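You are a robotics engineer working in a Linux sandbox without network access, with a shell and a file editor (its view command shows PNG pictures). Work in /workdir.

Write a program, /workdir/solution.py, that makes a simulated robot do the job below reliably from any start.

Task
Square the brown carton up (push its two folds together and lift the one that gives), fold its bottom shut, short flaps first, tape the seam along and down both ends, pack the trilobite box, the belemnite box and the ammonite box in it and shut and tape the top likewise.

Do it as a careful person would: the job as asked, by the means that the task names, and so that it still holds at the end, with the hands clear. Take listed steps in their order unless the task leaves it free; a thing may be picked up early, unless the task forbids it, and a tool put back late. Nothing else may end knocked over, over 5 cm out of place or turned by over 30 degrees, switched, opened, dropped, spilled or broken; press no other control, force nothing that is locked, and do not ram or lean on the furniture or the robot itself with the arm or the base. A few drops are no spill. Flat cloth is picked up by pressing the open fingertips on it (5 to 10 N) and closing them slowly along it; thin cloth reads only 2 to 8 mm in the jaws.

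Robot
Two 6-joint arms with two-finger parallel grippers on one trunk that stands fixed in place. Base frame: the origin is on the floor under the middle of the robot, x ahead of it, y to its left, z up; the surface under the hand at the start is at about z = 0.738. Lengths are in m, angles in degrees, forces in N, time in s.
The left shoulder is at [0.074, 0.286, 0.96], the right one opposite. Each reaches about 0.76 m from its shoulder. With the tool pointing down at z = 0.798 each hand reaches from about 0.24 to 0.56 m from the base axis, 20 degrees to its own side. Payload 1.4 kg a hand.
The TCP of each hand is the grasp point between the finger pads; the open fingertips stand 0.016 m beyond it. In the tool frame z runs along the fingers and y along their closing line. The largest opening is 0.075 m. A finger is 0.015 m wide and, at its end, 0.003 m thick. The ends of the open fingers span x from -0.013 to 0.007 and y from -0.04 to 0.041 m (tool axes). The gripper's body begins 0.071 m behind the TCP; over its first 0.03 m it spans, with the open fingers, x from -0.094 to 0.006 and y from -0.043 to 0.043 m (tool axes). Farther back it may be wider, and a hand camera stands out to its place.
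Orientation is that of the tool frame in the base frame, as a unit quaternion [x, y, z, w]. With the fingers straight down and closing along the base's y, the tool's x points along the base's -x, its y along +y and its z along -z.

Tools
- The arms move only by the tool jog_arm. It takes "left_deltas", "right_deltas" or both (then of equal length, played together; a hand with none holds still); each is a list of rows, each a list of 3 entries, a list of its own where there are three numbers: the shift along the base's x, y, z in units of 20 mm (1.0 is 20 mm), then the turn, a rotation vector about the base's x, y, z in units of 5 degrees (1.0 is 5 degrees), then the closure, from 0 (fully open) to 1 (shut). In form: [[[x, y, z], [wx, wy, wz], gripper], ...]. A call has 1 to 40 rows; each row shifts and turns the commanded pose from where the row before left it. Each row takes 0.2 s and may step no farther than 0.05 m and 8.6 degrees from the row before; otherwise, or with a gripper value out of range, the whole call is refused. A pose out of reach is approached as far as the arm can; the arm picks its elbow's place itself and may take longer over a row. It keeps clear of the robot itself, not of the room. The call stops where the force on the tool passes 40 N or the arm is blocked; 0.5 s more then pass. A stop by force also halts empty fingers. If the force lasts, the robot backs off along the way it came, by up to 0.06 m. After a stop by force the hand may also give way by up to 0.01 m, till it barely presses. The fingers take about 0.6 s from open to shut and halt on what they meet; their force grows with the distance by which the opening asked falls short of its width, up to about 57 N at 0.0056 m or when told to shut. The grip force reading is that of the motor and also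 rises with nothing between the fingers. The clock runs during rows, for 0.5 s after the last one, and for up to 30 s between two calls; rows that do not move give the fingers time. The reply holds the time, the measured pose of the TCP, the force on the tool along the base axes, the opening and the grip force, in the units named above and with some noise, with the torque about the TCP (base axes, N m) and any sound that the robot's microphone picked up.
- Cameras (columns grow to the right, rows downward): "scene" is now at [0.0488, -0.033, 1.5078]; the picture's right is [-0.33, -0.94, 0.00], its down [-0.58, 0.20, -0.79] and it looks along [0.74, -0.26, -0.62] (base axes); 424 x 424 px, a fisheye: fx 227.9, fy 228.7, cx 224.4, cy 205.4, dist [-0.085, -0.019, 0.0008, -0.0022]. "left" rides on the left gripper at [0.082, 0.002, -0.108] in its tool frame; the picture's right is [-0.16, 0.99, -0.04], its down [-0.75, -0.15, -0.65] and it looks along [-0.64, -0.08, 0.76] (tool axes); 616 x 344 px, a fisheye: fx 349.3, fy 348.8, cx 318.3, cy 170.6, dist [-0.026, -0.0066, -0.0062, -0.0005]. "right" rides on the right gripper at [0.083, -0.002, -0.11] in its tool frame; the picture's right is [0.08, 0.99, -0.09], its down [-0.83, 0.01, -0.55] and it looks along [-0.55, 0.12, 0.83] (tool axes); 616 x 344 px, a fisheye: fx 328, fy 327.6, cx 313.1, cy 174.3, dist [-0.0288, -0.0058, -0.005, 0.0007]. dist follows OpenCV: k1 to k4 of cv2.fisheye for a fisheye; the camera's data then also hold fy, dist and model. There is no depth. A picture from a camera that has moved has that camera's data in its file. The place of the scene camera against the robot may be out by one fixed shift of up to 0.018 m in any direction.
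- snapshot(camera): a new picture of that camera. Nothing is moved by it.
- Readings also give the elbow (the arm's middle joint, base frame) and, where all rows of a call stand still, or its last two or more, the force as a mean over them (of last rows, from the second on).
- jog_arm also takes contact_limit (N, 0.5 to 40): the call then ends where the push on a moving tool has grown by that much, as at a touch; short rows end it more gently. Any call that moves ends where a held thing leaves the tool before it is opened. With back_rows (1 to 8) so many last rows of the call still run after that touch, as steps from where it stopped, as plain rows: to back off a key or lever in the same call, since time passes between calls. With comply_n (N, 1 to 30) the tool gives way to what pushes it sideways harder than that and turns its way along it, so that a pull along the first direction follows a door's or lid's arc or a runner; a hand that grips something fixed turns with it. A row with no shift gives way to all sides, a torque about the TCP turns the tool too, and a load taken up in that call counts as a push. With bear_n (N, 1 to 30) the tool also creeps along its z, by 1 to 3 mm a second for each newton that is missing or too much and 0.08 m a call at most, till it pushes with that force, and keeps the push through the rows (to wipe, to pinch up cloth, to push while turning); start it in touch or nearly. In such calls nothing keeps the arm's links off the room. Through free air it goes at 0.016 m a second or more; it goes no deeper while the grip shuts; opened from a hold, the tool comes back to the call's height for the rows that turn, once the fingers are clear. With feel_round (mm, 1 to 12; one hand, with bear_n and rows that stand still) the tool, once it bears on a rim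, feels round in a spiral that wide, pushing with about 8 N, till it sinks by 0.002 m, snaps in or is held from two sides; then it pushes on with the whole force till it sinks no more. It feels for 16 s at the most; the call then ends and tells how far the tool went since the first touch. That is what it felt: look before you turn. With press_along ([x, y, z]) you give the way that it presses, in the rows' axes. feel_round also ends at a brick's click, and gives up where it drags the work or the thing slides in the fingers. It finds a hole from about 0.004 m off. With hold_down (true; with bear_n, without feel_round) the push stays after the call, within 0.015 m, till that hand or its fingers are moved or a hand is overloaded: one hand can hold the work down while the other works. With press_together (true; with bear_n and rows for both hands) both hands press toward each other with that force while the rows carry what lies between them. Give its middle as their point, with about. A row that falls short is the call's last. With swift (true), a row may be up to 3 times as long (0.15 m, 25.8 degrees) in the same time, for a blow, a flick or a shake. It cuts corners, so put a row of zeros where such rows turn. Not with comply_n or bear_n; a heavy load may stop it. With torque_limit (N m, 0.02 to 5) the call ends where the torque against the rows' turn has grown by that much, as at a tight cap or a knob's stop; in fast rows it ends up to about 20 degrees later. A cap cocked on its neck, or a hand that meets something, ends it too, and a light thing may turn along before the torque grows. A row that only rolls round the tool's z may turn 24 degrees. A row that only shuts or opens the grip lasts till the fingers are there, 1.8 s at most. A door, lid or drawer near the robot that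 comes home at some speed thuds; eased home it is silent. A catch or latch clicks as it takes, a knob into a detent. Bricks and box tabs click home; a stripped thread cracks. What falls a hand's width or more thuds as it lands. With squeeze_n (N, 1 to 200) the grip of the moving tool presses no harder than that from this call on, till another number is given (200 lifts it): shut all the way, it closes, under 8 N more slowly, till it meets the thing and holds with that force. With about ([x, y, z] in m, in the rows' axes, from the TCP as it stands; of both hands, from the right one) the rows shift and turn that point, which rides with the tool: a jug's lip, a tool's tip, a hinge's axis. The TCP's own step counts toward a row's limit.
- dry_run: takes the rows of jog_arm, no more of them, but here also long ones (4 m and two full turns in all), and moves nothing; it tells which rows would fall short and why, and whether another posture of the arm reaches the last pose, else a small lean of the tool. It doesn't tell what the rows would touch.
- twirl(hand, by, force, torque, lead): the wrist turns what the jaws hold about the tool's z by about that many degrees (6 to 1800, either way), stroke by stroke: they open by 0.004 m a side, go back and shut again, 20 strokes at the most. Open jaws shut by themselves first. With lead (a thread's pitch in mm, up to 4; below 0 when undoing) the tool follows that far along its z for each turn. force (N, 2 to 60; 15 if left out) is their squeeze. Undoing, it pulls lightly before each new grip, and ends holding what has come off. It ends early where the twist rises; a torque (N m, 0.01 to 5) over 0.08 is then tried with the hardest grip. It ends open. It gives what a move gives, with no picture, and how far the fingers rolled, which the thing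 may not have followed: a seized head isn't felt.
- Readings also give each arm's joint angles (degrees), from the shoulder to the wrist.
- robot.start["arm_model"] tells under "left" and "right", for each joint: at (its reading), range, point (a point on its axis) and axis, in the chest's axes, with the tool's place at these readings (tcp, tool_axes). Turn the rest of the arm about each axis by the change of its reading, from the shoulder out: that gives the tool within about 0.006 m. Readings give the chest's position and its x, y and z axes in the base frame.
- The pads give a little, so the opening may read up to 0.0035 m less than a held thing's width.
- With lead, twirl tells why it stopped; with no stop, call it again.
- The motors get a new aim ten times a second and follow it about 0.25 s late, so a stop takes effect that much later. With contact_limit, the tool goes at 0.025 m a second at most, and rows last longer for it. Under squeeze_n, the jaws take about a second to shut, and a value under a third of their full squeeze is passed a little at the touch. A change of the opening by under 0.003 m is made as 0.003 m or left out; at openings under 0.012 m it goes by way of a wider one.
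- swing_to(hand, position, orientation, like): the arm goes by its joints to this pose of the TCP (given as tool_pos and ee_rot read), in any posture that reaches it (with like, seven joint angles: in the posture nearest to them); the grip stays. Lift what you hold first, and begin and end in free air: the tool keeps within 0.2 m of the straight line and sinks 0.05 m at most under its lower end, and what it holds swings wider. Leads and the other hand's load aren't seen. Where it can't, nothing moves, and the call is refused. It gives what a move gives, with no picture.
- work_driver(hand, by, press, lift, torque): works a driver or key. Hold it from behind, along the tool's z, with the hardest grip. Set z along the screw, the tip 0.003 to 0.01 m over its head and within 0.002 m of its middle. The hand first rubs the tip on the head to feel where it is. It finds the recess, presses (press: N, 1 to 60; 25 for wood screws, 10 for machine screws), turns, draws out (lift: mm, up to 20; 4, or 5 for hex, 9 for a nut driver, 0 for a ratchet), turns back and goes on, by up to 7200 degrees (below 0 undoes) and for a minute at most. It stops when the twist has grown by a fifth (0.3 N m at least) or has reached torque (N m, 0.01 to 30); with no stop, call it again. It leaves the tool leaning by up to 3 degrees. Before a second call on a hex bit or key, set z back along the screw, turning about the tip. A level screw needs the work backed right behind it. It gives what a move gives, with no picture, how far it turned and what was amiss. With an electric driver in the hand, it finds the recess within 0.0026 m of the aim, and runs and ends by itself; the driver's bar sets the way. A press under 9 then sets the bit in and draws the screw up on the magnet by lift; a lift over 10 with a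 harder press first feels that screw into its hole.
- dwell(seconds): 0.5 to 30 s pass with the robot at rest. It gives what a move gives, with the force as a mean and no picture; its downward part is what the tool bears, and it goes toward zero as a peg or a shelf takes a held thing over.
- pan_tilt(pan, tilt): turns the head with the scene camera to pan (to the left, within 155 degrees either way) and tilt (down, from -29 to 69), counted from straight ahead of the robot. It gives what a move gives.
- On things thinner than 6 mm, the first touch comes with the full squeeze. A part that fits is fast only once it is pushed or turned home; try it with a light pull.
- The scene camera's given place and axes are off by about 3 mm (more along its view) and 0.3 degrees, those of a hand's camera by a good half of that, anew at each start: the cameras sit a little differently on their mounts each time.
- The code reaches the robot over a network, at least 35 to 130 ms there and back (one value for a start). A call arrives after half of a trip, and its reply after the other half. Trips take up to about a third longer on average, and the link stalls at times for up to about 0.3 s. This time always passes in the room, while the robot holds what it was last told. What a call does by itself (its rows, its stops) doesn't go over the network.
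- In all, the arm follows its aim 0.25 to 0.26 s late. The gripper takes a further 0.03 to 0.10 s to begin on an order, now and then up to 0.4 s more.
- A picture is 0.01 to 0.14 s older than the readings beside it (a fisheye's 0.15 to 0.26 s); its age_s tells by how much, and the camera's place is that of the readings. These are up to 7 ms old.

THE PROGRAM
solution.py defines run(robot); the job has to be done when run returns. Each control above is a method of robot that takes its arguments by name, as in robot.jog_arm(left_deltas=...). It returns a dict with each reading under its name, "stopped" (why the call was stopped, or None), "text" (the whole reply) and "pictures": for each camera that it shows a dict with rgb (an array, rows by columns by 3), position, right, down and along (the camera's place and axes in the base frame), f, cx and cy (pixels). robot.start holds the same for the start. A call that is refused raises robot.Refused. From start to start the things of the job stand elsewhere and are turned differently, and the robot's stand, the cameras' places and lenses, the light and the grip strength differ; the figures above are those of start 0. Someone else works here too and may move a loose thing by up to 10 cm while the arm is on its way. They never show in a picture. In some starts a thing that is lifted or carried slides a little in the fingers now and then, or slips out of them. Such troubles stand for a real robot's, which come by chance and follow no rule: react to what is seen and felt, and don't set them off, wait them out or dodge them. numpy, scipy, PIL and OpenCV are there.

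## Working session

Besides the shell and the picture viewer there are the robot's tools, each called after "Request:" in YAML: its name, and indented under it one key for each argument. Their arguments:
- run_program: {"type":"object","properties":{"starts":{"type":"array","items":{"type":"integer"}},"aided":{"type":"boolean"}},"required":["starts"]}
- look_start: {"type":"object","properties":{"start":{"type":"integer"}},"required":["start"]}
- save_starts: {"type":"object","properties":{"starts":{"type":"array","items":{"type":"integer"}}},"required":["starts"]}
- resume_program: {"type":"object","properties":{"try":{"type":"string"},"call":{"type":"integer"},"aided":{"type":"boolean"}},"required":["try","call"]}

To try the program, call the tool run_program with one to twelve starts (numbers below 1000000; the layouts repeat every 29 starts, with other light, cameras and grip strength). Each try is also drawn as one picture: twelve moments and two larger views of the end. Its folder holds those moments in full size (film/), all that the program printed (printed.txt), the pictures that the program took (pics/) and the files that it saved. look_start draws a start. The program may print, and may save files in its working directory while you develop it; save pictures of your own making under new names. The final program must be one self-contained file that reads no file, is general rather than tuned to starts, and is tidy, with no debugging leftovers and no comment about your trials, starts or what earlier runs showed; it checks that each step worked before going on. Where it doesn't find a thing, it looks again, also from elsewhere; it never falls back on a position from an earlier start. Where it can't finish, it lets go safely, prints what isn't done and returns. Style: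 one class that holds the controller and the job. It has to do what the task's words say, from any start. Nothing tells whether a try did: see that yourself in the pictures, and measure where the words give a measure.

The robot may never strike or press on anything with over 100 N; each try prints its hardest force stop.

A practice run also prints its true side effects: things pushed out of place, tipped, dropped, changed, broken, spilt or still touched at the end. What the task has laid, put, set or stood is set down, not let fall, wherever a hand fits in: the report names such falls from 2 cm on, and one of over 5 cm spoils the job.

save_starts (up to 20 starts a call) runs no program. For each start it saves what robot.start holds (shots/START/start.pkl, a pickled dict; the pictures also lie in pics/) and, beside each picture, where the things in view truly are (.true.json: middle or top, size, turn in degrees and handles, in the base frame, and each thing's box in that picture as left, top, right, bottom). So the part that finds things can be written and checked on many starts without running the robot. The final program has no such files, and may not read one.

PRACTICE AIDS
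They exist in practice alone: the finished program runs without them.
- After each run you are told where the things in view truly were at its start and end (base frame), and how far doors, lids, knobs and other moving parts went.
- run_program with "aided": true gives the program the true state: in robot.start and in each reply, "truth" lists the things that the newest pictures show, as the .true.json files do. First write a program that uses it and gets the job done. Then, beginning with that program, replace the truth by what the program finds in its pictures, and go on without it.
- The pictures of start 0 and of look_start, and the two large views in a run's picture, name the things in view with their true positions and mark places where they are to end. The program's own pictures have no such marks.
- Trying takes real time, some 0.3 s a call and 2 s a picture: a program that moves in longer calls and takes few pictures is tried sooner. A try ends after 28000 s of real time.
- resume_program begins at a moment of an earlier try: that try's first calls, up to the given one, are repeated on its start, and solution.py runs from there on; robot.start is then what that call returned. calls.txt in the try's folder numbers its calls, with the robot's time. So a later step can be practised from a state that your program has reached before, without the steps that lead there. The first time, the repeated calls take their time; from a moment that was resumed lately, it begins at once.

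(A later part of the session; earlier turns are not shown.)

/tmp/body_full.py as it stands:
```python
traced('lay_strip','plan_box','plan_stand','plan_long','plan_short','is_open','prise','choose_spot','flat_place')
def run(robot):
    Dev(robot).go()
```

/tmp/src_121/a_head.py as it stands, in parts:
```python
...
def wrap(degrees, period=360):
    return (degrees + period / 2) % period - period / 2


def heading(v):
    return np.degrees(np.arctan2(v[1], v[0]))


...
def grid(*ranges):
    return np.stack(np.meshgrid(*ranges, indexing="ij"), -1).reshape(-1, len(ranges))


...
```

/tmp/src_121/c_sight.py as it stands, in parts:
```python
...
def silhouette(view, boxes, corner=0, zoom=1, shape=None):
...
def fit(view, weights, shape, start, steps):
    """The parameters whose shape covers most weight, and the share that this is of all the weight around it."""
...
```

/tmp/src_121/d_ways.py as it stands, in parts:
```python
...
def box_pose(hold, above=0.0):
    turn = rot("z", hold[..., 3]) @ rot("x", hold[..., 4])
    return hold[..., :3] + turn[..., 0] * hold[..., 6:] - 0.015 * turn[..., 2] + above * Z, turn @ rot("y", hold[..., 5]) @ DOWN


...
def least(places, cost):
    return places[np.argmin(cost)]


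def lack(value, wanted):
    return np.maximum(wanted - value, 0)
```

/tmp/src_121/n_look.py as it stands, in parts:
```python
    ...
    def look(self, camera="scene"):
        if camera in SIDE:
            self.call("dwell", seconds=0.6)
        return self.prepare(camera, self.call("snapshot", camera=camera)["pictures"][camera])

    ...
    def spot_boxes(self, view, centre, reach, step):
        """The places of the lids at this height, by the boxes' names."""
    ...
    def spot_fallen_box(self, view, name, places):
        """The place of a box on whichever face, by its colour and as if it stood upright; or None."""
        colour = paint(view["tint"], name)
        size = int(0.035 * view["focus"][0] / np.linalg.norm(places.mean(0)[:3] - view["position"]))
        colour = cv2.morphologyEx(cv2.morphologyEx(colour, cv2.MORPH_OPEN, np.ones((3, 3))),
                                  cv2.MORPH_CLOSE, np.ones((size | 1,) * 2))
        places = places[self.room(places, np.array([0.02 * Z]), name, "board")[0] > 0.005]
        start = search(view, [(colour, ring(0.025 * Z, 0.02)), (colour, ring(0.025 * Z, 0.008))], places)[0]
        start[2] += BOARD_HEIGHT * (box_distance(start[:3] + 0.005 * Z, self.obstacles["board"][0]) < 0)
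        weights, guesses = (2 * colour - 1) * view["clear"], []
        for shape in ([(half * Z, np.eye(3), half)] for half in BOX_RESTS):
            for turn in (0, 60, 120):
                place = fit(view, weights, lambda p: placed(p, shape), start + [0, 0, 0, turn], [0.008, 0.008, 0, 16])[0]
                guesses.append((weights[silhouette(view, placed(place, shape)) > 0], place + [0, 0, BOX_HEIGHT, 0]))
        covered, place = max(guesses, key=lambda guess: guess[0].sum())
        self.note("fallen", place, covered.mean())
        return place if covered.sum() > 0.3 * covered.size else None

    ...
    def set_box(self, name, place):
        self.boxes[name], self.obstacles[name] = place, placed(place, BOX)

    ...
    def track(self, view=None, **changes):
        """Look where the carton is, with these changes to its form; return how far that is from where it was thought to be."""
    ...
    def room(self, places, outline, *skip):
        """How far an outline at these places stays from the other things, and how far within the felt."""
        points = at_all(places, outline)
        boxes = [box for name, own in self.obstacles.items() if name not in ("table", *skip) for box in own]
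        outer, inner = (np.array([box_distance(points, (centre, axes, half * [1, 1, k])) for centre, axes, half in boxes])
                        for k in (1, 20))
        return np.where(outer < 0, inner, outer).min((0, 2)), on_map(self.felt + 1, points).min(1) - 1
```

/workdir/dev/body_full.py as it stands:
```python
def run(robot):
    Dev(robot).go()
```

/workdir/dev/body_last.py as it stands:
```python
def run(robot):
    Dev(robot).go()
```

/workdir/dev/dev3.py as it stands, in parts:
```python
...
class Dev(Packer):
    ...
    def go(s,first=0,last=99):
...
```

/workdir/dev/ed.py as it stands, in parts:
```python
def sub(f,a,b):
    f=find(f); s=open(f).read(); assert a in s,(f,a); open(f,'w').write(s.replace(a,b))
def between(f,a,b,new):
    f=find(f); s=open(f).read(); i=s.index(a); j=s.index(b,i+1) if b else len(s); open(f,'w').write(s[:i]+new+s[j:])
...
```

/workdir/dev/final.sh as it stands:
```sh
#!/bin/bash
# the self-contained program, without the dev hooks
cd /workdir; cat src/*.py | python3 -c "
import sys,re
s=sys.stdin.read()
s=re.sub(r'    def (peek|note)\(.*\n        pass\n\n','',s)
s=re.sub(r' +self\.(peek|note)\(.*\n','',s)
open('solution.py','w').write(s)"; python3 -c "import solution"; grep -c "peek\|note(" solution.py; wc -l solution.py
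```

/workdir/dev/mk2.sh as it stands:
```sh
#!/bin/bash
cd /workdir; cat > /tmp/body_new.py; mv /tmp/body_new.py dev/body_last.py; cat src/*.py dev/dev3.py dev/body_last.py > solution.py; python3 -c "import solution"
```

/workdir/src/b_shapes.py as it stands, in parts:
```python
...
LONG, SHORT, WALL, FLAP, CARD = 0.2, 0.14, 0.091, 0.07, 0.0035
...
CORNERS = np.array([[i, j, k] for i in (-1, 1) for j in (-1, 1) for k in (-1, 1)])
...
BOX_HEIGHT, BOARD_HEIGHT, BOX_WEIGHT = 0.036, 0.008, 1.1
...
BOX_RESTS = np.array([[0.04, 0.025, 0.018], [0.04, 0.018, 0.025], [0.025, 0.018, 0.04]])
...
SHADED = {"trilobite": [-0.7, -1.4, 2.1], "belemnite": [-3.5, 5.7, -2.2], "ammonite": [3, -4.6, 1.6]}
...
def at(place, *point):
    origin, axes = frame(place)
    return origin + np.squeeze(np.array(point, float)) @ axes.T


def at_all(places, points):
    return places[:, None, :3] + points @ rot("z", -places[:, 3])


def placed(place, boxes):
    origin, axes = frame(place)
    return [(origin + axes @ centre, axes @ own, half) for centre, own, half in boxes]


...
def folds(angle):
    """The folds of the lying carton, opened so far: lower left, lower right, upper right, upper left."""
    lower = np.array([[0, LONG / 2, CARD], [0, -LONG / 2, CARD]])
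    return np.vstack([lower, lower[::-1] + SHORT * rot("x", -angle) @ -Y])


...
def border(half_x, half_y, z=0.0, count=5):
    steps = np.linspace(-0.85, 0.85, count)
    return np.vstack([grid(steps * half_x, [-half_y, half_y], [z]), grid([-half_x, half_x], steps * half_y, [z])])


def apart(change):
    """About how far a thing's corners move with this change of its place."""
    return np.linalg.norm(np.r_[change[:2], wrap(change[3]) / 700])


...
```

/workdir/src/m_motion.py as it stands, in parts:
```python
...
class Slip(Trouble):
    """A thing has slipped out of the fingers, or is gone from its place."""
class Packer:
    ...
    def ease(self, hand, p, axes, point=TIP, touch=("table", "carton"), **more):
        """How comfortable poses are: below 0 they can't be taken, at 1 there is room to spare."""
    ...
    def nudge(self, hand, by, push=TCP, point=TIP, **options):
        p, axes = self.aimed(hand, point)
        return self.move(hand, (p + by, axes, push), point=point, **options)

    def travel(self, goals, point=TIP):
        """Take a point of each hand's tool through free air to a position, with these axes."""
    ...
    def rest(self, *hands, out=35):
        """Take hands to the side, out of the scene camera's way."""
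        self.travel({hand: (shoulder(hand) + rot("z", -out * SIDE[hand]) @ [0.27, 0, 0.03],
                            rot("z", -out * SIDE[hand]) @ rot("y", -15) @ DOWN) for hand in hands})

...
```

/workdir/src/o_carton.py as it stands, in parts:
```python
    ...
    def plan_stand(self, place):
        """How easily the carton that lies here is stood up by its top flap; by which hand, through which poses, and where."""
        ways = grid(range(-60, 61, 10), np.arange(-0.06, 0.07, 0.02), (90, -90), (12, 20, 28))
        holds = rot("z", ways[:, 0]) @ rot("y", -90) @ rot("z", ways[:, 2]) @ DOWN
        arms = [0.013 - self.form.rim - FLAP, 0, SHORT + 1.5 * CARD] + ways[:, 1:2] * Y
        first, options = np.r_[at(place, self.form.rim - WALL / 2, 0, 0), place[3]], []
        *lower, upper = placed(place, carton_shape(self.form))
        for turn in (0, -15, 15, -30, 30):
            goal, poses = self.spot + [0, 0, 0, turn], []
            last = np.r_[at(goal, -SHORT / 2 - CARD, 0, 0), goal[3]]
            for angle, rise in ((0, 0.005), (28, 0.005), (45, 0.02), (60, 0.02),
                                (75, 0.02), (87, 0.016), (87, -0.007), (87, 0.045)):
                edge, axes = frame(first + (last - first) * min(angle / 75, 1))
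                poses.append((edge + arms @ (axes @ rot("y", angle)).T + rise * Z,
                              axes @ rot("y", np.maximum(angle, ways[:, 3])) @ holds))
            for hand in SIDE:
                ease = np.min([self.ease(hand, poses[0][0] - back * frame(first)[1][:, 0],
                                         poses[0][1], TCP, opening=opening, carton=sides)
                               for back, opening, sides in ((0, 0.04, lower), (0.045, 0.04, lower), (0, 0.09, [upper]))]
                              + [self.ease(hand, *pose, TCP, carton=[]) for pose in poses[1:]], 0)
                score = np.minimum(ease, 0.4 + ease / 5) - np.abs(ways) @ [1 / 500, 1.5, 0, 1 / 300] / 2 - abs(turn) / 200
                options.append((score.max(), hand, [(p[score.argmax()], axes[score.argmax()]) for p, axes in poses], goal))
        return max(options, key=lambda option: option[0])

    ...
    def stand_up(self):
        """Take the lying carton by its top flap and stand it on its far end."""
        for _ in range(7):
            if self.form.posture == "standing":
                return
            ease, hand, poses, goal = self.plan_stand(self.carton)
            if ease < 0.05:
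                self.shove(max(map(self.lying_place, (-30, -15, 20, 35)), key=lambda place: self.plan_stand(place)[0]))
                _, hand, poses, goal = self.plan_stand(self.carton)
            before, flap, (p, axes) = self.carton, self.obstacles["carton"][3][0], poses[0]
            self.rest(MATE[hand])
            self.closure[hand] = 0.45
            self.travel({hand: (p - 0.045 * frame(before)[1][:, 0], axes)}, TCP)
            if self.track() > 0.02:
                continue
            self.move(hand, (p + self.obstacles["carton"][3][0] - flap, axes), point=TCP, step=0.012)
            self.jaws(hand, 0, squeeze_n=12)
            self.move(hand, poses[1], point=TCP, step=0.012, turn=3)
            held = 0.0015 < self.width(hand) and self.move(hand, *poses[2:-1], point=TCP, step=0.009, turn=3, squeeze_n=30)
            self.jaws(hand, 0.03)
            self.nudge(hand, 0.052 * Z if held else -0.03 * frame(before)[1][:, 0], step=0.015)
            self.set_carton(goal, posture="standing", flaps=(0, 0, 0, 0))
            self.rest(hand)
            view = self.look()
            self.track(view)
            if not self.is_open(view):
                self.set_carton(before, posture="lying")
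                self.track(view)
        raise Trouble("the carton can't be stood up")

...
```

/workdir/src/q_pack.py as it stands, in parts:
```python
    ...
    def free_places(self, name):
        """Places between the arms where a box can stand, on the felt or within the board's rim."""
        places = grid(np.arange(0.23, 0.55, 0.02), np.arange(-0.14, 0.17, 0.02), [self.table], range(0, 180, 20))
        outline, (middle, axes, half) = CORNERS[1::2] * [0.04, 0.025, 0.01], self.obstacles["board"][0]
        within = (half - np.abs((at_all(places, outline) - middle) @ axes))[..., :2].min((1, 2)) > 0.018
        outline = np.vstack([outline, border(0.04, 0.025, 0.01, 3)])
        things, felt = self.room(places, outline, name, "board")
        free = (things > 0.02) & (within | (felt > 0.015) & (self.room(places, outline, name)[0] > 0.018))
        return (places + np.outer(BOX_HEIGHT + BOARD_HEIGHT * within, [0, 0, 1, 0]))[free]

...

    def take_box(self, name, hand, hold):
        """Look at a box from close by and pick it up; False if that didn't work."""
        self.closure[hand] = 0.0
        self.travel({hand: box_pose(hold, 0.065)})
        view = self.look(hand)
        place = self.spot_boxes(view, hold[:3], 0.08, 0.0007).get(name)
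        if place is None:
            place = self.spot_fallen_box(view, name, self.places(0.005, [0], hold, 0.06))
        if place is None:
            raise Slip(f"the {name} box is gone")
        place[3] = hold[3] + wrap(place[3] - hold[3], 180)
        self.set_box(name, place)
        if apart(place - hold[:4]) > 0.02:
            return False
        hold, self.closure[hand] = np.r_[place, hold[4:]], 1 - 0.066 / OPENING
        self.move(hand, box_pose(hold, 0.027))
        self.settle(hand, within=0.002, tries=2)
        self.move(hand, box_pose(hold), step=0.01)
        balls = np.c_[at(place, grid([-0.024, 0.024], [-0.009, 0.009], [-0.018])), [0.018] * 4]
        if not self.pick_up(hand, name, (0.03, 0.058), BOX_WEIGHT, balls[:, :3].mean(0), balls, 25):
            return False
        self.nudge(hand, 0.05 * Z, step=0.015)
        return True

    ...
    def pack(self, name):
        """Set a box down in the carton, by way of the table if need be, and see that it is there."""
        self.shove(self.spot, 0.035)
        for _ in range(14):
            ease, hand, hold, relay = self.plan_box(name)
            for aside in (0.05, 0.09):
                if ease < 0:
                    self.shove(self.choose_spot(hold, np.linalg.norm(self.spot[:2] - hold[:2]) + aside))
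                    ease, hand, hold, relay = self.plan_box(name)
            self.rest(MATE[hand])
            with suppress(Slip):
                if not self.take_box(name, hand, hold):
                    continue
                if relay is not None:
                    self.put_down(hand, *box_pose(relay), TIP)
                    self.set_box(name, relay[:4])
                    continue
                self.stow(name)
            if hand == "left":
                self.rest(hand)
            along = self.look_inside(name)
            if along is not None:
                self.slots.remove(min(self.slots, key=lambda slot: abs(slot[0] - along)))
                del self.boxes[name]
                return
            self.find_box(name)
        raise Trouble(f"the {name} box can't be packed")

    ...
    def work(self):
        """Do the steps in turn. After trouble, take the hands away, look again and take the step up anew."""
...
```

```bash
cd /workdir && dev/py - <<'E'
from ed import *
between('q_','    def take_box','        hold, self.closure[hand] = np.r_[place','''    def topple(self, name, hand):
        """With the open fingers about its top, tip a box that stands on its end over, to the side with more room."""
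        place = self.boxes[name]
        ends = np.array([[*at(place, 0, side, 0)[:2], self.table, place[3] + 90] for side in (-0.06, 0.06)])
        end = least(ends, -np.min(self.room(ends, border(0.04, 0.025, 0.01), name, "board"), 0))
        self.nudge(hand, (end - place)[:3] * [1.1, 1.1, 0], step=0.008)
        self.nudge(hand, 0.04 * Z)
        self.set_box(name, end + [0, 0, BOX_HEIGHT, 0])

    def take_box(self, name, hand, hold, within):
        """Look at a box from close by and pick it up, if it is so near where it was thought; False if that didn't work."""
        (p, axes), self.closure[hand] = box_pose(hold, 0.065), 0.0
        backs = p - np.linspace(0.08, 0, 5)[:, None] * axes[:, 2] * [1, 1, 0]
        self.travel({hand: (least(backs, lack(self.ease(hand, backs, axes), 0.2)), axes)})
        view = self.look(hand)
        place = self.spot_boxes(view, hold[:3], 0.08, 0.0007).get(name)
        if place is None:
            place = self.spot_fallen_box(view, name, self.places(0.005, [0], hold, 0.06))
        if place is None:
            raise Slip(f"the {name} box is gone")
        place[3] = hold[3] + wrap(place[3] - hold[3], 180)
        self.set_box(name, place)
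        if apart(place - hold[:4]) > within:
            return False
''')
sub('q_','''        balls = np.c_[at(place, grid([-0.024''','''        if place[2] > self.table + 0.06:
            self.topple(name, hand)
            return False
        balls = np.c_[at(place, grid([-0.024''')
sub('q_','for _ in range(14):','for attempt in range(14):')
sub('q_','self.take_box(name, hand, hold):','self.take_box(name, hand, hold, 0.02 + 0.004 * attempt):')
sub('q_','''        outline, (middle, axes, half) = CORNERS[1::2] * [0.04, 0.025, 0.01], self.obstacles["board"][0]
        within = (half - np.abs((at_all(places, outline) - middle) @ axes))[..., :2].min((1, 2)) > 0.018
''','''        outline, (middle, axes, half) = CORNERS[1::2] * [0.04, 0.025, 0.01], self.obstacles["board"][0]
        places = np.vstack([places, [[*(middle + along * axes[:, 1])[:2], self.table, heading(axes[:, 0]) + turn]
                                     for along, turn in grid(np.arange(-0.095, 0.1, 0.01), (0, 70, 90, 110))]])
        within = (half - np.abs((at_all(places, outline) - middle) @ axes))[..., :2].min((1, 2)) > 0.014
''')
sub('q_','free = (things > 0.02)','free = (things > 0.017)')
sub('n_','''"""The place of a box on whichever face, by its colour and as if it stood upright; or None."""''','''"""The place of a box on whichever face, by its colour, or None; it is higher if the box stands on its end."""''')
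sub('n_','''        for shape in ([(half * Z, np.eye(3), half)] for half in BOX_RESTS):
            for turn in (0, 60, 120):
                place = fit(view, weights, lambda p: placed(p, shape), start + [0, 0, 0, turn], [0.008, 0.008, 0, 16])[0]
                guesses.append((weights[silhouette(view, placed(place, shape)) > 0], place + [0, 0, BOX_HEIGHT, 0]))
''','''        for half, turn in product(BOX_RESTS, (0, 60, 120)):
            shape, top = [(half * Z, np.eye(3), half)], 2 * half[2] if half[2] > half[0] else BOX_HEIGHT
            place = fit(view, weights, lambda p: placed(p, shape), start + [0, 0, 0, turn], [0.008, 0.008, 0, 16])[0]
            guesses.append((weights[silhouette(view, placed(place, shape)) > 0], place + [0, 0, top, 0]))
''')
sub('o_','''        arms = [0.013 - self.form.rim - FLAP, 0, SHORT + 1.5 * CARD] + ways[:, 1:2] * Y
''','''        arms = folds(90 + self.form.skew)[2:].mean(0) + [0.013 - self.form.rim - FLAP, 0, CARD / 2] + ways[:, 1:2] * Y
''')
sub('o_','''            if self.track() > 0.02:
                continue
''','''            if self.track() > 0.02:
                self.nudge(hand, -0.03 * axes[:, 2])
                self.rest(hand)
                self.track()
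                continue
''')
E
sed -n 281,293p src/n_look.py; grep -n "def set_carton" -A6 src/n_look.py | cut -d- -f2-; cat dev/body_boxdrop.py; grep -n "def go" -B1 -A22 dev/dev3.py | cut -d- -f2-; grep -n "def __init__" -A22 dev/dev3.py | cut -d- -f2- | cut -c1-170 | head -40
```

```text
    def match(self, view, place, form):
        """The place and form, near these, in which the carton fits the card in a scene view, and how well."""
        others = spread(self.cover(view, "gun", "board", *self.boxes), 5)
        weights = np.minimum(2 * view["card"] - 1, 1 - self.backdrop) * view["clear"] * (1 - others)
        found = np.r_[place, form.skew]
        for _ in range(4):
            before = found
            found, quality = fit(view, weights, lambda p: placed(p, carton_shape(form._replace(skew=p[4]))), before,
                                 [0.008, 0.008, 0, 4, 8 * shears(form)])
            if apart(found - before) < 0.01:
                break
        return found[:4], form._replace(skew=found[4]), quality

271:    def set_carton(self, place, **changes):
        self.carton, self.form = np.array(place, float), self.form._replace(**changes)
        self.obstacles["carton"] = placed(self.carton, carton_shape(self.form))

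    def set_gun(self, place, face):
        self.gun, self.face, self.obstacles["gun"] = place, face, gun_shape(place, face)

class Dropper(Dev):
    script=[]
    def stow(s,name):
        kind=s.script.pop(0) if s.script else None
        if kind is None: return super().stow(name)
        if kind[0]=='table':
            _,x,y,z,tilt=kind; H=grid([x],[y],[s.table+z],range(0,360,15),(-tilt,tilt),(-20,-5,10),[0]); h=H[s.ease('right',*box_pose(H)).argmax()]; s.travel({'right':box_pose(h)})
        else:
            _,x,y,z,yaw,tilt=kind; s.travel({'right':box_pose(np.r_[at(s.carton,x,y,.23),s.carton[3]+yaw,tilt,-5,-.016])}); s.nudge('right',(z-.23)*Z)
        s.log('== drop',name,kind,s.n); s.let_go('right',OPENING); raise Slip('test')
        r=super().match(*a); s.q=r[2]; return r
23:    def go(s,first=0,last=99):
        def logged(i,name,f):
            s.log('==',i,name,'call',s.n); s.began=s.n; s.step=i
            try: f()
            except (Trouble,s.robot.Refused) as e: s.log('TROUBLE',e); raise
            s.peek()
            if i==S[-1][0]: s.log('== DONE')
        S=list(enumerate(Packer.steps(s)))[first:last+1]; s.steps=lambda:[(name,partial(logged,i,name,f)) for i,(name,f) in S]
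        try: s.work()
        except Exception as e:
            import traceback; s.log('TROUBLE crash',traceback.format_exc()[-500:].replace('\n',' '))
    def force(s,h,point=None):
        q=s.joints(h); point=s.aim[h][3] if point is None else point; t0=s.torques(h,q,TCP,point)[1]
        J=np.transpose([s.torques(h,q,e,point)[1]-t0 for e in np.eye(3)])*COMPLIANCE[:,None]
        return np.linalg.lstsq(J,q-s.goal[h]-COMPLIANCE*t0,rcond=None)[0]
    def where(s):
        f=sys._getframe(2); o=[]
        while f:
            if f.f_code.co_name not in('sweep','move','nudge','<lambda>','<listcomp>','call','play','look','run','<module>','wrapped') and 'self' in f.f_locals and f.f_locals['self'] is s: o.append(f.f_code.co_name)
            f=f.f_back
        return '<'.join(o[:2])
    def call(s,name,**a):
        r=super().call(name,**a); s.n+=1
9:    def __init__(s,robot,run=None,n=None):
        s.n=0; s.truth={}; s.extra=''
        super().__init__(robot)
        if run: s.__dict__.update(pickle.load(open(glob.glob(f'/workdir/runs/{run}*/st/{n}.pkl')[0],'rb')))
        s.form=Form(*s.form); s.obstacles['stand']=BODY; s.logf=open('log.txt','w'); import os; os.makedirs('st',exist_ok=True)
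        for t in robot.start.get('truth') or []: s.truth[t['name']]=dict(t,n=s.n)
    def log(s,*a): print(*a,file=s.logf,flush=True)
    def peek(s,camera='scene'): s.call('snapshot',camera=camera)
    def note(s,*a): s.log('  note',*[('%.3g'%v if isinstance(v,float) else r3(v) if isinstance(v,np.ndarray) else v) for v in a])
    def track(s,*a,**k):
        old=s.carton; r=super().track(*a,**k); t=s.true_carton() if s.truth else None
        s.log('  seen',mm(s.carton[:2]),'%.0f'%s.carton[3],'moved %.0f'%(r*1e3),'sk%.0f'%s.form.skew*int(abs(s.form.skew)>4.5),'q%.2f'%s.q,'' if t is None else 'err'+mm((
    def match(s,*a):
        r=super().match(*a); s.q=r[2]; return r
    def go(s,first=0,last=99):
        def logged(i,name,f):
            s.log('==',i,name,'call',s.n); s.began=s.n; s.step=i
            try: f()
            except (Trouble,s.robot.Refused) as e: s.log('TROUBLE',e); raise
            s.peek()
            if i==S[-1][0]: s.log('== DONE')
        S=list(enumerate(Packer.steps(s)))[first:last+1]; s.steps=lambda:[(name,partial(logged,i,name,f)) for i,(name,f) in S]
        try: s.work()
```

```bash
cd /workdir && python3 dev/wrap.py; dev/mk2.sh <<'E'
def run(robot):
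    t=robot.start['t']
    if t>1000: Dev(robot,'123_start500032',540).go(9,11)
    elif t>500: Dev(robot,'123_start500033',302).go(10,11)
    else: Dev(robot,'123_start500034',97).go(3,4)
E
grep "^540 " runs/123_start500032/calls.txt; grep "^302 " runs/123_start500033/calls.txt; grep "^97 " runs/123_start500034/calls.txt
```

```text
540 1096.8 s snapshot
302 575.8 s snapshot
97 202.0 s snapshot
```

Request:
resume_program:
  try: "123_start500032"
  call: 540

```text
start 500032: the program ran to its end; ended at 1298 s after 137 calls; force stops 0; side effects: none; picture: runs/124_start500032/film.png
truly, at the start (base frame, m): brown carton middle [0.478, -0.094, 0.733], turned -100.0 degrees; trilobite box middle [0.365, 0.268, 0.758], turned -177.0 degrees; brown carton inside top [0.439, -0.087, 0.805], turned -100.0 degrees; belemnite box middle [0.361, 0.184, 0.758], turned -160.0 degrees; ammonite box middle [0.376, 0.111, 0.758], turned 24.0 degrees; brown carton back bottom flap middle [0.374, -0.218, 0.742], turned to 0.0 degrees (shut 90.0, open 0.0); loan board middle [0.369, 0.174, 0.737], turned -174.0 degrees; brown carton front bottom flap middle [0.398, -0.08, 0.733], turned to 0.0 degrees (shut 90.0, open 0.0); brown carton left bottom flap middle [0.407, -0.051, 0.739], turned to 0.0 degrees (shut 90.0, open 0.0); brown carton back wall middle [0.454, -0.232, 0.742], turned to 178.0 degrees (shut 90.0, open 0.0); brown carton left wall middle [0.483, -0.064, 0.739], turned to 2.0 degrees (shut 90.0, open 0.0); brown carton back top flap middle [0.534, -0.246, 0.742], turned to 0.0 degrees (shut 90.0, open 0.0); brown carton front top flap middle [0.558, -0.108, 0.733], turned to 0.0 degrees (shut 90.0, open 0.0); brown carton left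 top flap middle [0.559, -0.077, 0.739], turned to 0.0 degrees (shut 90.0, open 0.0); red tape gun middle [0.422, -0.466, 0.76], turned -24.0 degrees; carton leaflet middle [0.759, -0.246, 0.864], turned -97.0 degrees
truly, at the end (base frame, m): brown carton middle [0.383, -0.237, 0.779], turned 116.0 degrees; trilobite box middle [0.455, -0.263, 0.758], turned 26.0 degrees; brown carton inside top [0.447, -0.205, 0.739], turned 116.0 degrees; ammonite box middle [0.43, -0.208, 0.754], turned 28.0 degrees; brown carton front top flap middle [0.382, -0.237, 0.86], turned to -1.5 degrees (shut 90.0, open 0.0); brown carton left top flap middle [0.491, -0.295, 0.856], turned to 0.0 degrees (shut 90.0, open 0.0); red tape gun middle [0.4, -0.616, 0.76], turned 30.0 degrees; brown carton left wall middle [0.491, -0.295, 0.779], turned to 88.0 degrees (shut 90.0, open 0.0); brown carton front bottom flap middle [0.415, -0.221, 0.733], turned to 90.2 degrees (shut 90.0, open 0.0); brown carton left bottom flap middle [0.474, -0.263, 0.737], turned to 89.9 degrees (shut 90.0, open 0.0); brown carton right top flap middle [0.402, -0.112, 0.856], turned to 0.7 degrees (shut 90.0, open 0.0); loan board middle [0.369, 0.174, 0.737], turned -174.0 degrees; brown carton back top flap middle [0.509, -0.17, 0.86], turned to 1.2 degrees (shut 90.0, open 0.0); brown carton right wall middle [0.402, -0.111, 0.779], turned to 88.0 degrees (shut 90.0, open 0.0); brown carton back wall middle [0.51, -0.17, 0.779], turned to 92.0 degrees (shut 90.0, open 0.0); brown carton back bottom flap middle [0.478, -0.185, 0.733], turned to 90.2 degrees (shut 90.0, open 0.0)
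truly, parts that move: brown carton back bottom flap turns from 90 (shut) to 0 (open) degrees: 0 at the start, -3.6 to 90.4 on the way, 90.2 at the end; brown carton front bottom flap turns from 90 (shut) to 0 (open) degrees: 0 at the start, 0 to 90.4 on the way, 90.2 at the end; brown carton left bottom flap turns from 90 (shut) to 0 (open) degrees: 0 at the start, 0 to 110.1 on the way, 89.9 at the end; brown carton back wall turns from 90 (shut) to 0 (open) degrees: 178 at the start, 45 to 178 on the way, 92 at the end; brown carton left wall turns from 90 (shut) to 0 (open) degrees: 2 at the start, 2 to 135 on the way, 88 at the end; brown carton back top flap turns from 90 (shut) to 0 (open) degrees: 0 at the start, -4.5 to 5.3 on the way, 1.2 at the end; brown carton front top flap turns from 90 (shut) to 0 (open) degrees: 0 at the start, -2.5 to 2.6 on the way, -1.5 at the end; brown carton left top flap turns from 90 (shut) to 0 (open) degrees: 0 at the start, 0 to 0 on the way, 0 at the end
```

Request:
resume_program:
  try: "123_start500033"
  call: 302

```text
start 500033: the program ran to its end; ended at 728 s after 98 calls; force stops 0; side effects: none; picture: runs/125_start500033/film.png
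truly, at the start (base frame, m): brown carton middle [0.465, -0.236, 0.74], turned -115.0 degrees; trilobite box middle [0.422, -0.025, 0.763], turned 166.0 degrees; brown carton inside top [0.429, -0.219, 0.812], turned -115.0 degrees; belemnite box middle [0.59, -0.066, 0.763], turned -103.0 degrees; ammonite box middle [0.508, -0.037, 0.763], turned -103.0 degrees; brown carton back bottom flap middle [0.333, -0.329, 0.749], turned to 0.0 degrees (shut 90.0, open 0.0); brown carton back wall middle [0.407, -0.363, 0.749], turned to 178.0 degrees (shut 90.0, open 0.0); brown carton right bottom flap middle [0.324, -0.358, 0.743], turned to -0.0 degrees (shut 90.0, open 0.0); brown carton front bottom flap middle [0.391, -0.202, 0.74], turned to 0.0 degrees (shut 90.0, open 0.0); brown carton left bottom flap middle [0.407, -0.176, 0.747], turned to 0.0 degrees (shut 90.0, open 0.0); brown carton left wall middle [0.478, -0.208, 0.747], turned to 2.0 degrees (shut 90.0, open 0.0); brown carton back top flap middle [0.481, -0.397, 0.749], turned to 0.0 degrees (shut 90.0, open 0.0); brown carton front top flap middle [0.539, -0.269, 0.74], turned to 0.0 degrees (shut 90.0, open 0.0); brown carton left top flap middle [0.548, -0.24, 0.747], turned to 0.0 degrees (shut 90.0, open 0.0); loan board middle [0.501, -0.047, 0.745], turned 75.0 degrees; red tape gun middle [0.447, -0.665, 0.768], turned -5.0 degrees
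truly, at the end (base frame, m): brown carton middle [0.377, -0.293, 0.786], turned 115.0 degrees; trilobite box middle [0.458, -0.323, 0.763], turned -153.0 degrees; brown carton inside top [0.442, -0.262, 0.746], turned 115.0 degrees; ammonite box middle [0.424, -0.267, 0.759], turned 25.0 degrees; brown carton front top flap middle [0.377, -0.293, 0.867], turned to -0.5 degrees (shut 90.0, open 0.0); brown carton left top flap middle [0.484, -0.351, 0.863], turned to 1.0 degrees (shut 90.0, open 0.0); brown carton left wall middle [0.484, -0.352, 0.786], turned to 87.3 degrees (shut 90.0, open 0.0); brown carton right top flap middle [0.397, -0.167, 0.863], turned to 0.0 degrees (shut 90.0, open 0.0); brown carton back top flap middle [0.504, -0.226, 0.867], turned to -0.3 degrees (shut 90.0, open 0.0); brown carton left bottom flap middle [0.467, -0.32, 0.744], turned to 89.9 degrees (shut 90.0, open 0.0); red tape gun middle [0.4, -0.691, 0.768], turned 10.0 degrees; brown carton right wall middle [0.397, -0.167, 0.786], turned to 87.3 degrees (shut 90.0, open 0.0); brown carton back wall middle [0.504, -0.226, 0.786], turned to 92.7 degrees (shut 90.0, open 0.0); brown carton back bottom flap middle [0.472, -0.241, 0.74], turned to 90.2 degrees (shut 90.0, open 0.0)
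truly, parts that move: brown carton back bottom flap turns from 90 (shut) to 0 (open) degrees: 0 at the start, -8.7 to 90.4 on the way, 90.2 at the end; brown carton back wall turns from 90 (shut) to 0 (open) degrees: 178 at the start, 45 to 178 on the way, 92.7 at the end; brown carton right bottom flap turns from 90 (shut) to 0 (open) degrees: -0 at the start, -0 to 117.9 on the way, 89.9 at the end; brown carton front bottom flap turns from 90 (shut) to 0 (open) degrees: 0 at the start, -0.8 to 90.4 on the way, 90.2 at the end; brown carton left bottom flap turns from 90 (shut) to 0 (open) degrees: 0 at the start, 0 to 107.5 on the way, 89.9 at the end; brown carton left wall turns from 90 (shut) to 0 (open) degrees: 2 at the start, 2 to 135 on the way, 87.3 at the end; brown carton back top flap turns from 90 (shut) to 0 (open) degrees: 0 at the start, -10.7 to 4 on the way, -0.3 at the end; brown carton front top flap turns from 90 (shut) to 0 (open) degrees: 0 at the start, -2.2 to 1.3 on the way, -0.5 at the end
```

Request:
resume_program:
  try: "123_start500034"
  call: 97

```text
start 500034: the program ran to its end; ended at 361 s after 85 calls; force stops 0; side effects: none; picture: runs/126_start500034/film.png
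truly, at the start (base frame, m): brown carton middle [0.285, -0.112, 0.735], turned -88.0 degrees; trilobite box middle [0.354, 0.083, 0.76], turned 94.0 degrees; brown carton inside top [0.245, -0.113, 0.807], turned -88.0 degrees; belemnite box middle [0.424, 0.095, 0.76], turned 78.0 degrees; ammonite box middle [0.285, 0.062, 0.76], turned -94.0 degrees; brown carton back top flap middle [0.372, -0.248, 0.744], turned to 0.0 degrees (shut 90.0, open 0.0); brown carton back wall middle [0.29, -0.252, 0.744], turned to 178.0 degrees (shut 90.0, open 0.0); loan board middle [0.348, 0.08, 0.739], turned 97.0 degrees; brown carton front top flap middle [0.366, -0.109, 0.735], turned to 0.0 degrees (shut 90.0, open 0.0); brown carton back bottom flap middle [0.209, -0.255, 0.744], turned to 0.0 degrees (shut 90.0, open 0.0); brown carton left top flap middle [0.361, -0.079, 0.741], turned to 0.0 degrees (shut 90.0, open 0.0); brown carton left wall middle [0.284, -0.082, 0.741], turned to 2.0 degrees (shut 90.0, open 0.0); brown carton left bottom flap middle [0.206, -0.085, 0.741], turned to 0.0 degrees (shut 90.0, open 0.0); brown carton front bottom flap middle [0.204, -0.115, 0.735], turned to 0.0 degrees (shut 90.0, open 0.0); carton leaflet middle [0.61, -0.11, 0.866], turned -83.0 degrees; red tape gun middle [0.377, -0.512, 0.762], turned -8.0 degrees
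truly, at the end (base frame, m): brown carton middle [0.339, -0.169, 0.85], turned -100.0 degrees; trilobite box middle [0.354, 0.083, 0.76], turned 94.0 degrees; brown carton inside top [0.41, -0.181, 0.889], turned -100.0 degrees; belemnite box middle [0.424, 0.095, 0.76], turned 78.0 degrees; ammonite box middle [0.285, 0.062, 0.76], turned -94.0 degrees; brown carton right wall middle [0.392, -0.285, 0.85], turned to 87.4 degrees (shut 90.0, open 0.0); brown carton right bottom flap middle [0.4, -0.25, 0.892], turned to 88.6 degrees (shut 90.0, open 0.0); brown carton front bottom flap middle [0.366, -0.174, 0.918], turned to 50.7 degrees (shut 90.0, open 0.0); brown carton right top flap middle [0.392, -0.285, 0.772], turned to 0.4 degrees (shut 90.0, open 0.0); red tape gun middle [0.354, -0.649, 0.762], turned 39.0 degrees; brown carton back bottom flap middle [0.452, -0.195, 0.917], turned to 52.8 degrees (shut 90.0, open 0.0); brown carton back wall middle [0.48, -0.2, 0.85], turned to 92.6 degrees (shut 90.0, open 0.0); brown carton front top flap middle [0.339, -0.169, 0.768], turned to 0.1 degrees (shut 90.0, open 0.0); brown carton left bottom flap middle [0.419, -0.119, 0.892], turned to 88.6 degrees (shut 90.0, open 0.0); brown carton back top flap middle [0.479, -0.199, 0.768], turned to 1.4 degrees (shut 90.0, open 0.0); brown carton left wall middle [0.427, -0.084, 0.85], turned to 87.4 degrees (shut 90.0, open 0.0)
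truly, parts that move: brown carton back top flap turns from 90 (shut) to 0 (open) degrees: 0 at the start, -0.1 to 6.2 on the way, 1.4 at the end; brown carton back wall turns from 90 (shut) to 0 (open) degrees: 178 at the start, 45 to 178 on the way, 92.6 at the end; brown carton front top flap turns from 90 (shut) to 0 (open) degrees: 0 at the start, -4 to 3.7 on the way, 0.1 at the end; brown carton back bottom flap turns from 90 (shut) to 0 (open) degrees: 0 at the start, -14.7 to 90.4 on the way, 52.8 at the end; brown carton left top flap turns from 90 (shut) to 0 (open) degrees: 0 at the start, -0.6 to 0 on the way, -0.6 at the end; brown carton left wall turns from 90 (shut) to 0 (open) degrees: 2 at the start, 2 to 135 on the way, 87.4 at the end; brown carton left bottom flap turns from 90 (shut) to 0 (open) degrees: 0 at the start, -0.2 to 111.9 on the way, 88.6 at the end; brown carton front bottom flap turns from 90 (shut) to 0 (open) degrees: 0 at the start, -1.5 to 90.3 on the way, 50.7 at the end
```

```bash
cd /workdir && dev/sum 3 | cut -c1-300; for r in 124 125; do grep "plan_box\|note\|STOP\|jaws<pick\|topple\|^==" runs/${r}_*/log.txt | sed 's/ q\[[^]]*\]//g' | cut -c1-110; done
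```

```text
124_start500032 L14 t1298 [624 DONE] err  picks=7 take_bor:tri-44
125_start500033 L15 t728 [DONE] err  picks=4
126_start500034 L16 t361 [DONE] err  stands=1 shorts=2 longs=3
    107:seen mv93 q0.93 
== 9 packing the trilobite box call 540
! plan_box (0.65 right [424,-1,767,-1,0,-5,0] None) 
  note fallen [0.414,0.026,0.811,75] 0.706
! plan_box (0.596 right [414,26,811,75,0,-5,0] None) 
  note fallen [0.414,0.024,0.811,75.5] 0.873
553 t1118 topple<take_box r [476,-8,798] e[2,0,2] w66  NEAR {'r:trilobite': -44}
554 t1119 topple<take_box r [471,-10,831] e[-3,-3,-5] w66 
! plan_box (0.529 right [472,9,767,346,0,-5,0] None) 
  note fallen [0.481,0.01,0.767,-11] 0.851
563 t1132 jaws<pick_up r [466,11,752] e[1,-1,0] w45  NEAR {'r:trilobite': -44}
  note inside 0.146
== 10 packing the belemnite box call 579
! plan_box (0.583 left [363,188,775,19,0,-29,0] [430,0,767,0,0,-29,0]) 
590 t1172 jaws<pick_up l [370,186,760] e[0,0,0] w47  NEAR {'l:belemnite': -52}
! plan_box (0.65 right [430,0,767,0,0,-5,0] None) 
607 t1198 jaws<pick_up r [403,0,748] e[-2,-1,-4] w47  NEAR {'r:belemnite': -44}
  note inside 0.0904
== 11 packing the ammonite box call 624
! plan_box (0.608 left [378,114,775,25,0,-29,0] [378,87,775,4,0,-29,0]) 0.5s
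635 t1239 jaws<pick_up l [385,113,760] e[0,-1,0] w47  NEAR {'l:ammonite': -52}
! plan_box (0.633 right [378,87,775,4,0,-5,0] None) 
652 t1264 jaws<pick_up r [350,91,758] e[-2,0,-2] w47  NEAR {'r:ammonite': -44}
  note inside 0.0825
== DONE
== 10 packing the belemnite box call 302
! plan_box (0.531 right [590,-67,783,76,0,-41,0] [420,-27,783,-14,0,-41,0]) 
313 t589 jaws<pick_up r [584,-74,766] e[0,-1,-2] w48  NEAR {'r:belemnite': -57}
! plan_box (0.65 right [420,-27,783,-14,0,-5,0] None) 
330 t616 jaws<pick_up r [408,-22,765] e[-1,-1,-3] w48  NEAR {'r:belemnite': -44}
  note inside 0.102
== 11 packing the ammonite box call 348
! plan_box (0.579 left [508,-37,783,259,0,-53,0] [478,-42,783,6,0,-53,0]) 
359 t661 jaws<pick_up l [509,-12,765] e[0,2,-2] w48  NEAR {'l:ammonite': -61}
! plan_box (0.612 right [478,-42,783,6,0,-5,0] None) 
376 t692 jaws<pick_up r [477,-34,772] e[8,6,4] w48  NEAR {'r:ammonite': -44}
  note inside 0.0853
== DONE
```

```bash
cd /workdir
dev/gl 123_start500032 | cut -c1-150 | head -70; grep -n "def is_taped" -A14 src/p_tape.py | cut -d- -f2-; grep -A2 "is_taped" runs/123_start500026/log.txt | grep "note \[" | cut -c1-150
```

```text
== 0 finding the things call 0
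== 1 making room call 30
== 2 squaring the carton up call 48
== 3 turning its bottom up call 82
== 4 folding the bottom call 94
== 5 taping the bottom from one end call 142
 STOP row 1 (right hand): the held thing left the tool
! plan_drag ([125,-42,18,24,12,195] .. .86) 
! plan_drag ([125,-42,18,24,12,15] .. 1) 
! plan_drag ([125,-42,18,36,0,15] .. .61) 
! plan_drag ([125,-42,18,36,0,195] .. 1) 
! plan_drag ([125,-42,18,8,0,195] .. .87) 
! plan_drag ([125,-42,18,-8,0,195] .. .67) 
! plan_laying ([33,0,68,-10,0,0] .64) 
! plan_laying ([33,0,68,-10,0,0] .64) 
 STOP row 27 (right hand): the held thing left the tool
! plan_drag ([125,-42,18,8,-12,195] .. 1) 
 STOP row 6 (right hand): the held thing left the tool
! plan_drag ([125,-42,18,8,0,195] .. 1) .5s
 STOP row 26 (right hand): the held thing left the tool
== 6 taping the bottom from the other end call 417
== 7 tipping the carton over call 473
== 8 standing it upright call 482
== 9 packing the trilobite box call 494
 STOP row 6 (right hand): the held thing left the tool
TROUBLE the trilobite box can't be packed
== 9 packing the trilobite box call 597
TROUBLE the trilobite box can't be packed
== 9 packing the trilobite box call 662
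TROUBLE the trilobite box can't be packed
474:    def is_taped(self):
        """Whether the right hand's camera sees tape on the right end and along the right half of the seam."""
        rim, self.closure["right"] = self.form.rim, 0.0
        self.travel({"right": (at(self.carton, 0.012, -0.18, rim + 0.08), squeeze_axes(1, self.carton[3], -10, 17, 90))})
        line = np.vstack([grid([0], [-LONG / 2 - CARD], rim - np.arange(0.003, 0.036, 0.008)),
                          grid([0], np.arange(-0.1, -0.01, 0.008), [rim + CARD])])
        view = self.look("right")
        stripes = [self.stripe(view, line + aside * X) for aside in (0, -0.008, 0.008)]
        self.note(max(stripes, key=lambda stripe: (stripe > TAPED).sum()))
        return any((stripe < TAPED).sum() < 2 and len(stripe) > 0.7 * len(line) for stripe in stripes)

    def release_flaps(self):
        self.nudge("left", TCP)
        self.nudge("left", 0.07 * Z)

  note [0.72,0.935,0.988,0.946,0.985,0.876,1.013,0.896,0.904,0.931,0.929,0.971,0.986,0.975,0.977,0.944,0.937]
  note [0.735,0.91,0.951,0.937,0.911,0.921,0.92,0.958,0.926,0.911,1.026,0.989,0.942,1.023,0.927,0.93,1.002]
  note [0.125,0.12,0.776,0.142,0.156,0.12,0.097,0.12,0.103,0.073,0.083,0.055,0.084,0.119,0.103,0.111,0.135]
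  note [0.771,0.795,0.752,0.746,0.751,0.645,0.885,0.835,0.878,0.805,0.831,0.805,0.874,0.889,0.871,0.841,0.88]
  note [0.807,0.901,0.89,0.876,0.849,0.71,0.961,0.905,0.917,0.916,0.98,1.014,0.94,0.913,0.913,0.91,0.944]
```

```bash
cd /workdir && grep -n "^==\|lay_strip [TF]\|is_taped [TF]\|note \[0.125\|STOP" runs/123_start500026/log.txt | cut -c1-100 | sed -n 5,22p;  grep -n "^==\|lay_strip [TF]\|is_taped [TF]\|STOP\|^  note \[" runs/123_start500034/log.txt | cut -c1-140 | sed -n 7,18p; awk '/^== 5/{f=1} /^== 6/{f=0} f' runs/123_start500032/log.txt | grep "note gun\|note hub\|plan_\|STOP" | cut -c1-100 | head -50
```

```text
94:== 4 folding the bottom call 84
158:== 5 taping the bottom from one end call 132
167:  STOP  row 5 (right hand): the held thing left the tool; the commanded pose is now the measured
241:! lay_strip True 0.7s
248:== 6 taping the bottom from the other end call 211
313:! lay_strip True 0.8s
320:== 7 tipping the carton over call 271
337:  note [0.125,0.12,0.776,0.142,0.156,0.12,0.097,0.12,0.103,0.073,0.083,0.055,0.084,0.119,0.103,0
340:== 8 standing it upright call 283
357:== 9 packing the trilobite box call 295
386:  STOP  row 4 (right hand): the held thing left the tool; the commanded pose is now the measured
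432:== 10 packing the belemnite box call 365
498:== 11 packing the ammonite box call 425
528:== 12 folding the top call 452
592:== 13 taping the top from one end call 500
627:! lay_strip True 0.8s
634:== 14 taping the top from the other end call 536
696:! lay_strip True 0.8s
256:== 4 folding the bottom call 188
332:== 5 taping the bottom from one end call 246
369:! lay_strip True 0.8s
372:  note [0.507,0.086,0.045,0.017,0.007,1.233,1.221,1.175,1.199,1.137,1.228,1.206,1.195,1.145,1.175,1.153,1.144]
410:! lay_strip True 0.7s
413:  note [0.72,0.752,0.838,0.855,0.858,1.156,1.189,1.194,1.157,1.117,1.148,1.129,1.14,1.094,1.035,1.079,1.045]
417:== 6 taping the bottom from the other end call 320
482:! lay_strip True 0.9s
485:  note [0.627,0.59,0.646,0.677,0.718,1.171,1.201,1.149,1.173,1.203,1.177,1.174,1.122,1.06,1.079,1.072,1.061]
489:== 7 tipping the carton over call 379
506:== 8 standing it upright call 388
523:== 9 packing the trilobite box call 400
  note hub [0.385,-0.619,0.731,31.131] 0.971013
  STOP  row 1 (right hand): the held thing left the tool; the commanded pose is now the measured one
  note gun [0.373,-0.749,0.731,196] 0.91648614 -1
! plan_carry ([-62,-18,-5,24,0,180] [412,-575,731,30] -7.56) 
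! plan_drag ([125,-42,18,24,12,195] .. 0.864) 
  note gun [0.568,-0.636,0.731,195] 0.751227 -1
! plan_carry ([-62,-18,-5,24,0,180] [412,-575,731,30] -9.78) 
! plan_drag ([125,-42,18,24,12,15] .. 1) 
  note gun [0.482,-0.63,0.731,197] 0.9537232 -1
! plan_carry ([-62,-18,-5,24,0,180] [412,-575,731,30] -7.3) 
! plan_drag ([125,-42,18,36,0,15] .. 0.61) 
  note gun [0.61,-0.665,0.731,170] 0.7237337 -1
! plan_carry ([-62,-18,-5,24,0,180] [412,-575,731,30] -11.6) 
! plan_drag ([125,-42,18,36,0,195] .. 1) 
  note gun [0.548,-0.616,0.731,171] 0.9280851 -1
! plan_carry ([-62,-18,-5,24,0,180] [412,-575,731,30] -8.79) 
! plan_drag ([125,-42,18,8,0,195] .. 0.87) 
  note gun [0.447,-0.607,0.731,167.5] 0.8845155 -1
! plan_carry ([-62,-18,-5,24,0,180] [412,-575,731,30] -6.05) 
! plan_drag ([125,-42,18,-8,0,195] .. 0.67) 
  note gun [0.36,-0.559,0.731,162] 0.9151393 -1
! plan_carry ([-62,-18,-5,8,0,180] [412,-575,731,30] 1) 
  note gun [0.36,-0.559,0.731,162] 0.92271197 -1
  note gun [0.422,-0.558,0.731,32] 0.7249891 2
! plan_laying ([33,0,68,-10,0,0] [430,-510,731,0] [33,0,56,-10,-50,0] 0.643) 
  note gun [0.423,-0.558,0.731,32] 0.71761715 2
! plan_laying ([33,0,68,-10,0,0] [430,-510,731,0] [33,0,56,-10,-50,0] 0.644) 
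  note gun [0.423,-0.558,0.731,32] 0.7159854 2
! plan_carry ([-62,-18,-5,-12,0,0] [412,-575,731,30] 1) 
  note gun [0.422,-0.558,0.731,32] 0.7204423 2
  note gun [0.407,-0.566,0.731,32] 0.6817143 2
  note gun [0.398,-0.56,0.731,28] 1.0316514 1
! plan_carry ([-62,-18,-5,-12,0,0] [392,-615,731,30] 1) 
  note hub [0.401,-0.557,0.731,26.094] 0.97376883
  note hub [0.391,-0.618,0.731,30.169] 0.98179615
  note hub [0.389,-0.618,0.731,30.819] 0.97376883
  STOP  row 27 (right hand): the held thing left the tool; the commanded pose is now the measured on
  note gun [0.63,-0.487,0.731,154] 1.0516756 1
! plan_carry ([-62,-18,-5,24,0,180] [392,-615,731,30] -8.66) 
! plan_drag ([125,-42,18,8,-12,195] .. 1) 
  STOP  row 6 (right hand): the held thing left the tool; the commanded pose is now the measured one
  note gun [0.593,-0.421,0.731,180.5] 0.7919977 1
! plan_carry ([-62,-18,-5,24,0,180] [392,-615,731,30] -6.72) 
! plan_drag ([125,-42,18,8,0,195] .. 1) 0.5s
  STOP  row 26 (right hand): the held thing left the tool; the commanded pose is now the measured on
  note gun [0.415,-0.456,0.731,230] 1.0009849 1
! plan_carry ([-62,-18,-5,8,0,180] [392,-615,731,390] 0.472) 
  note hub [0.412,-0.455,0.731,229.856] 0.969797
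  note hub [0.394,-0.617,0.731,390.181] 0.9743676
  note hub [0.393,-0.619,0.731,390.963] 0.969797
```

```bash
cd /workdir && dev/final.sh && cp solution.py /tmp/final_127.py && cp -r src /tmp/src_127 && dev/mk2.sh < dev/body_full.py
```

```text
0
2263 solution.py
```

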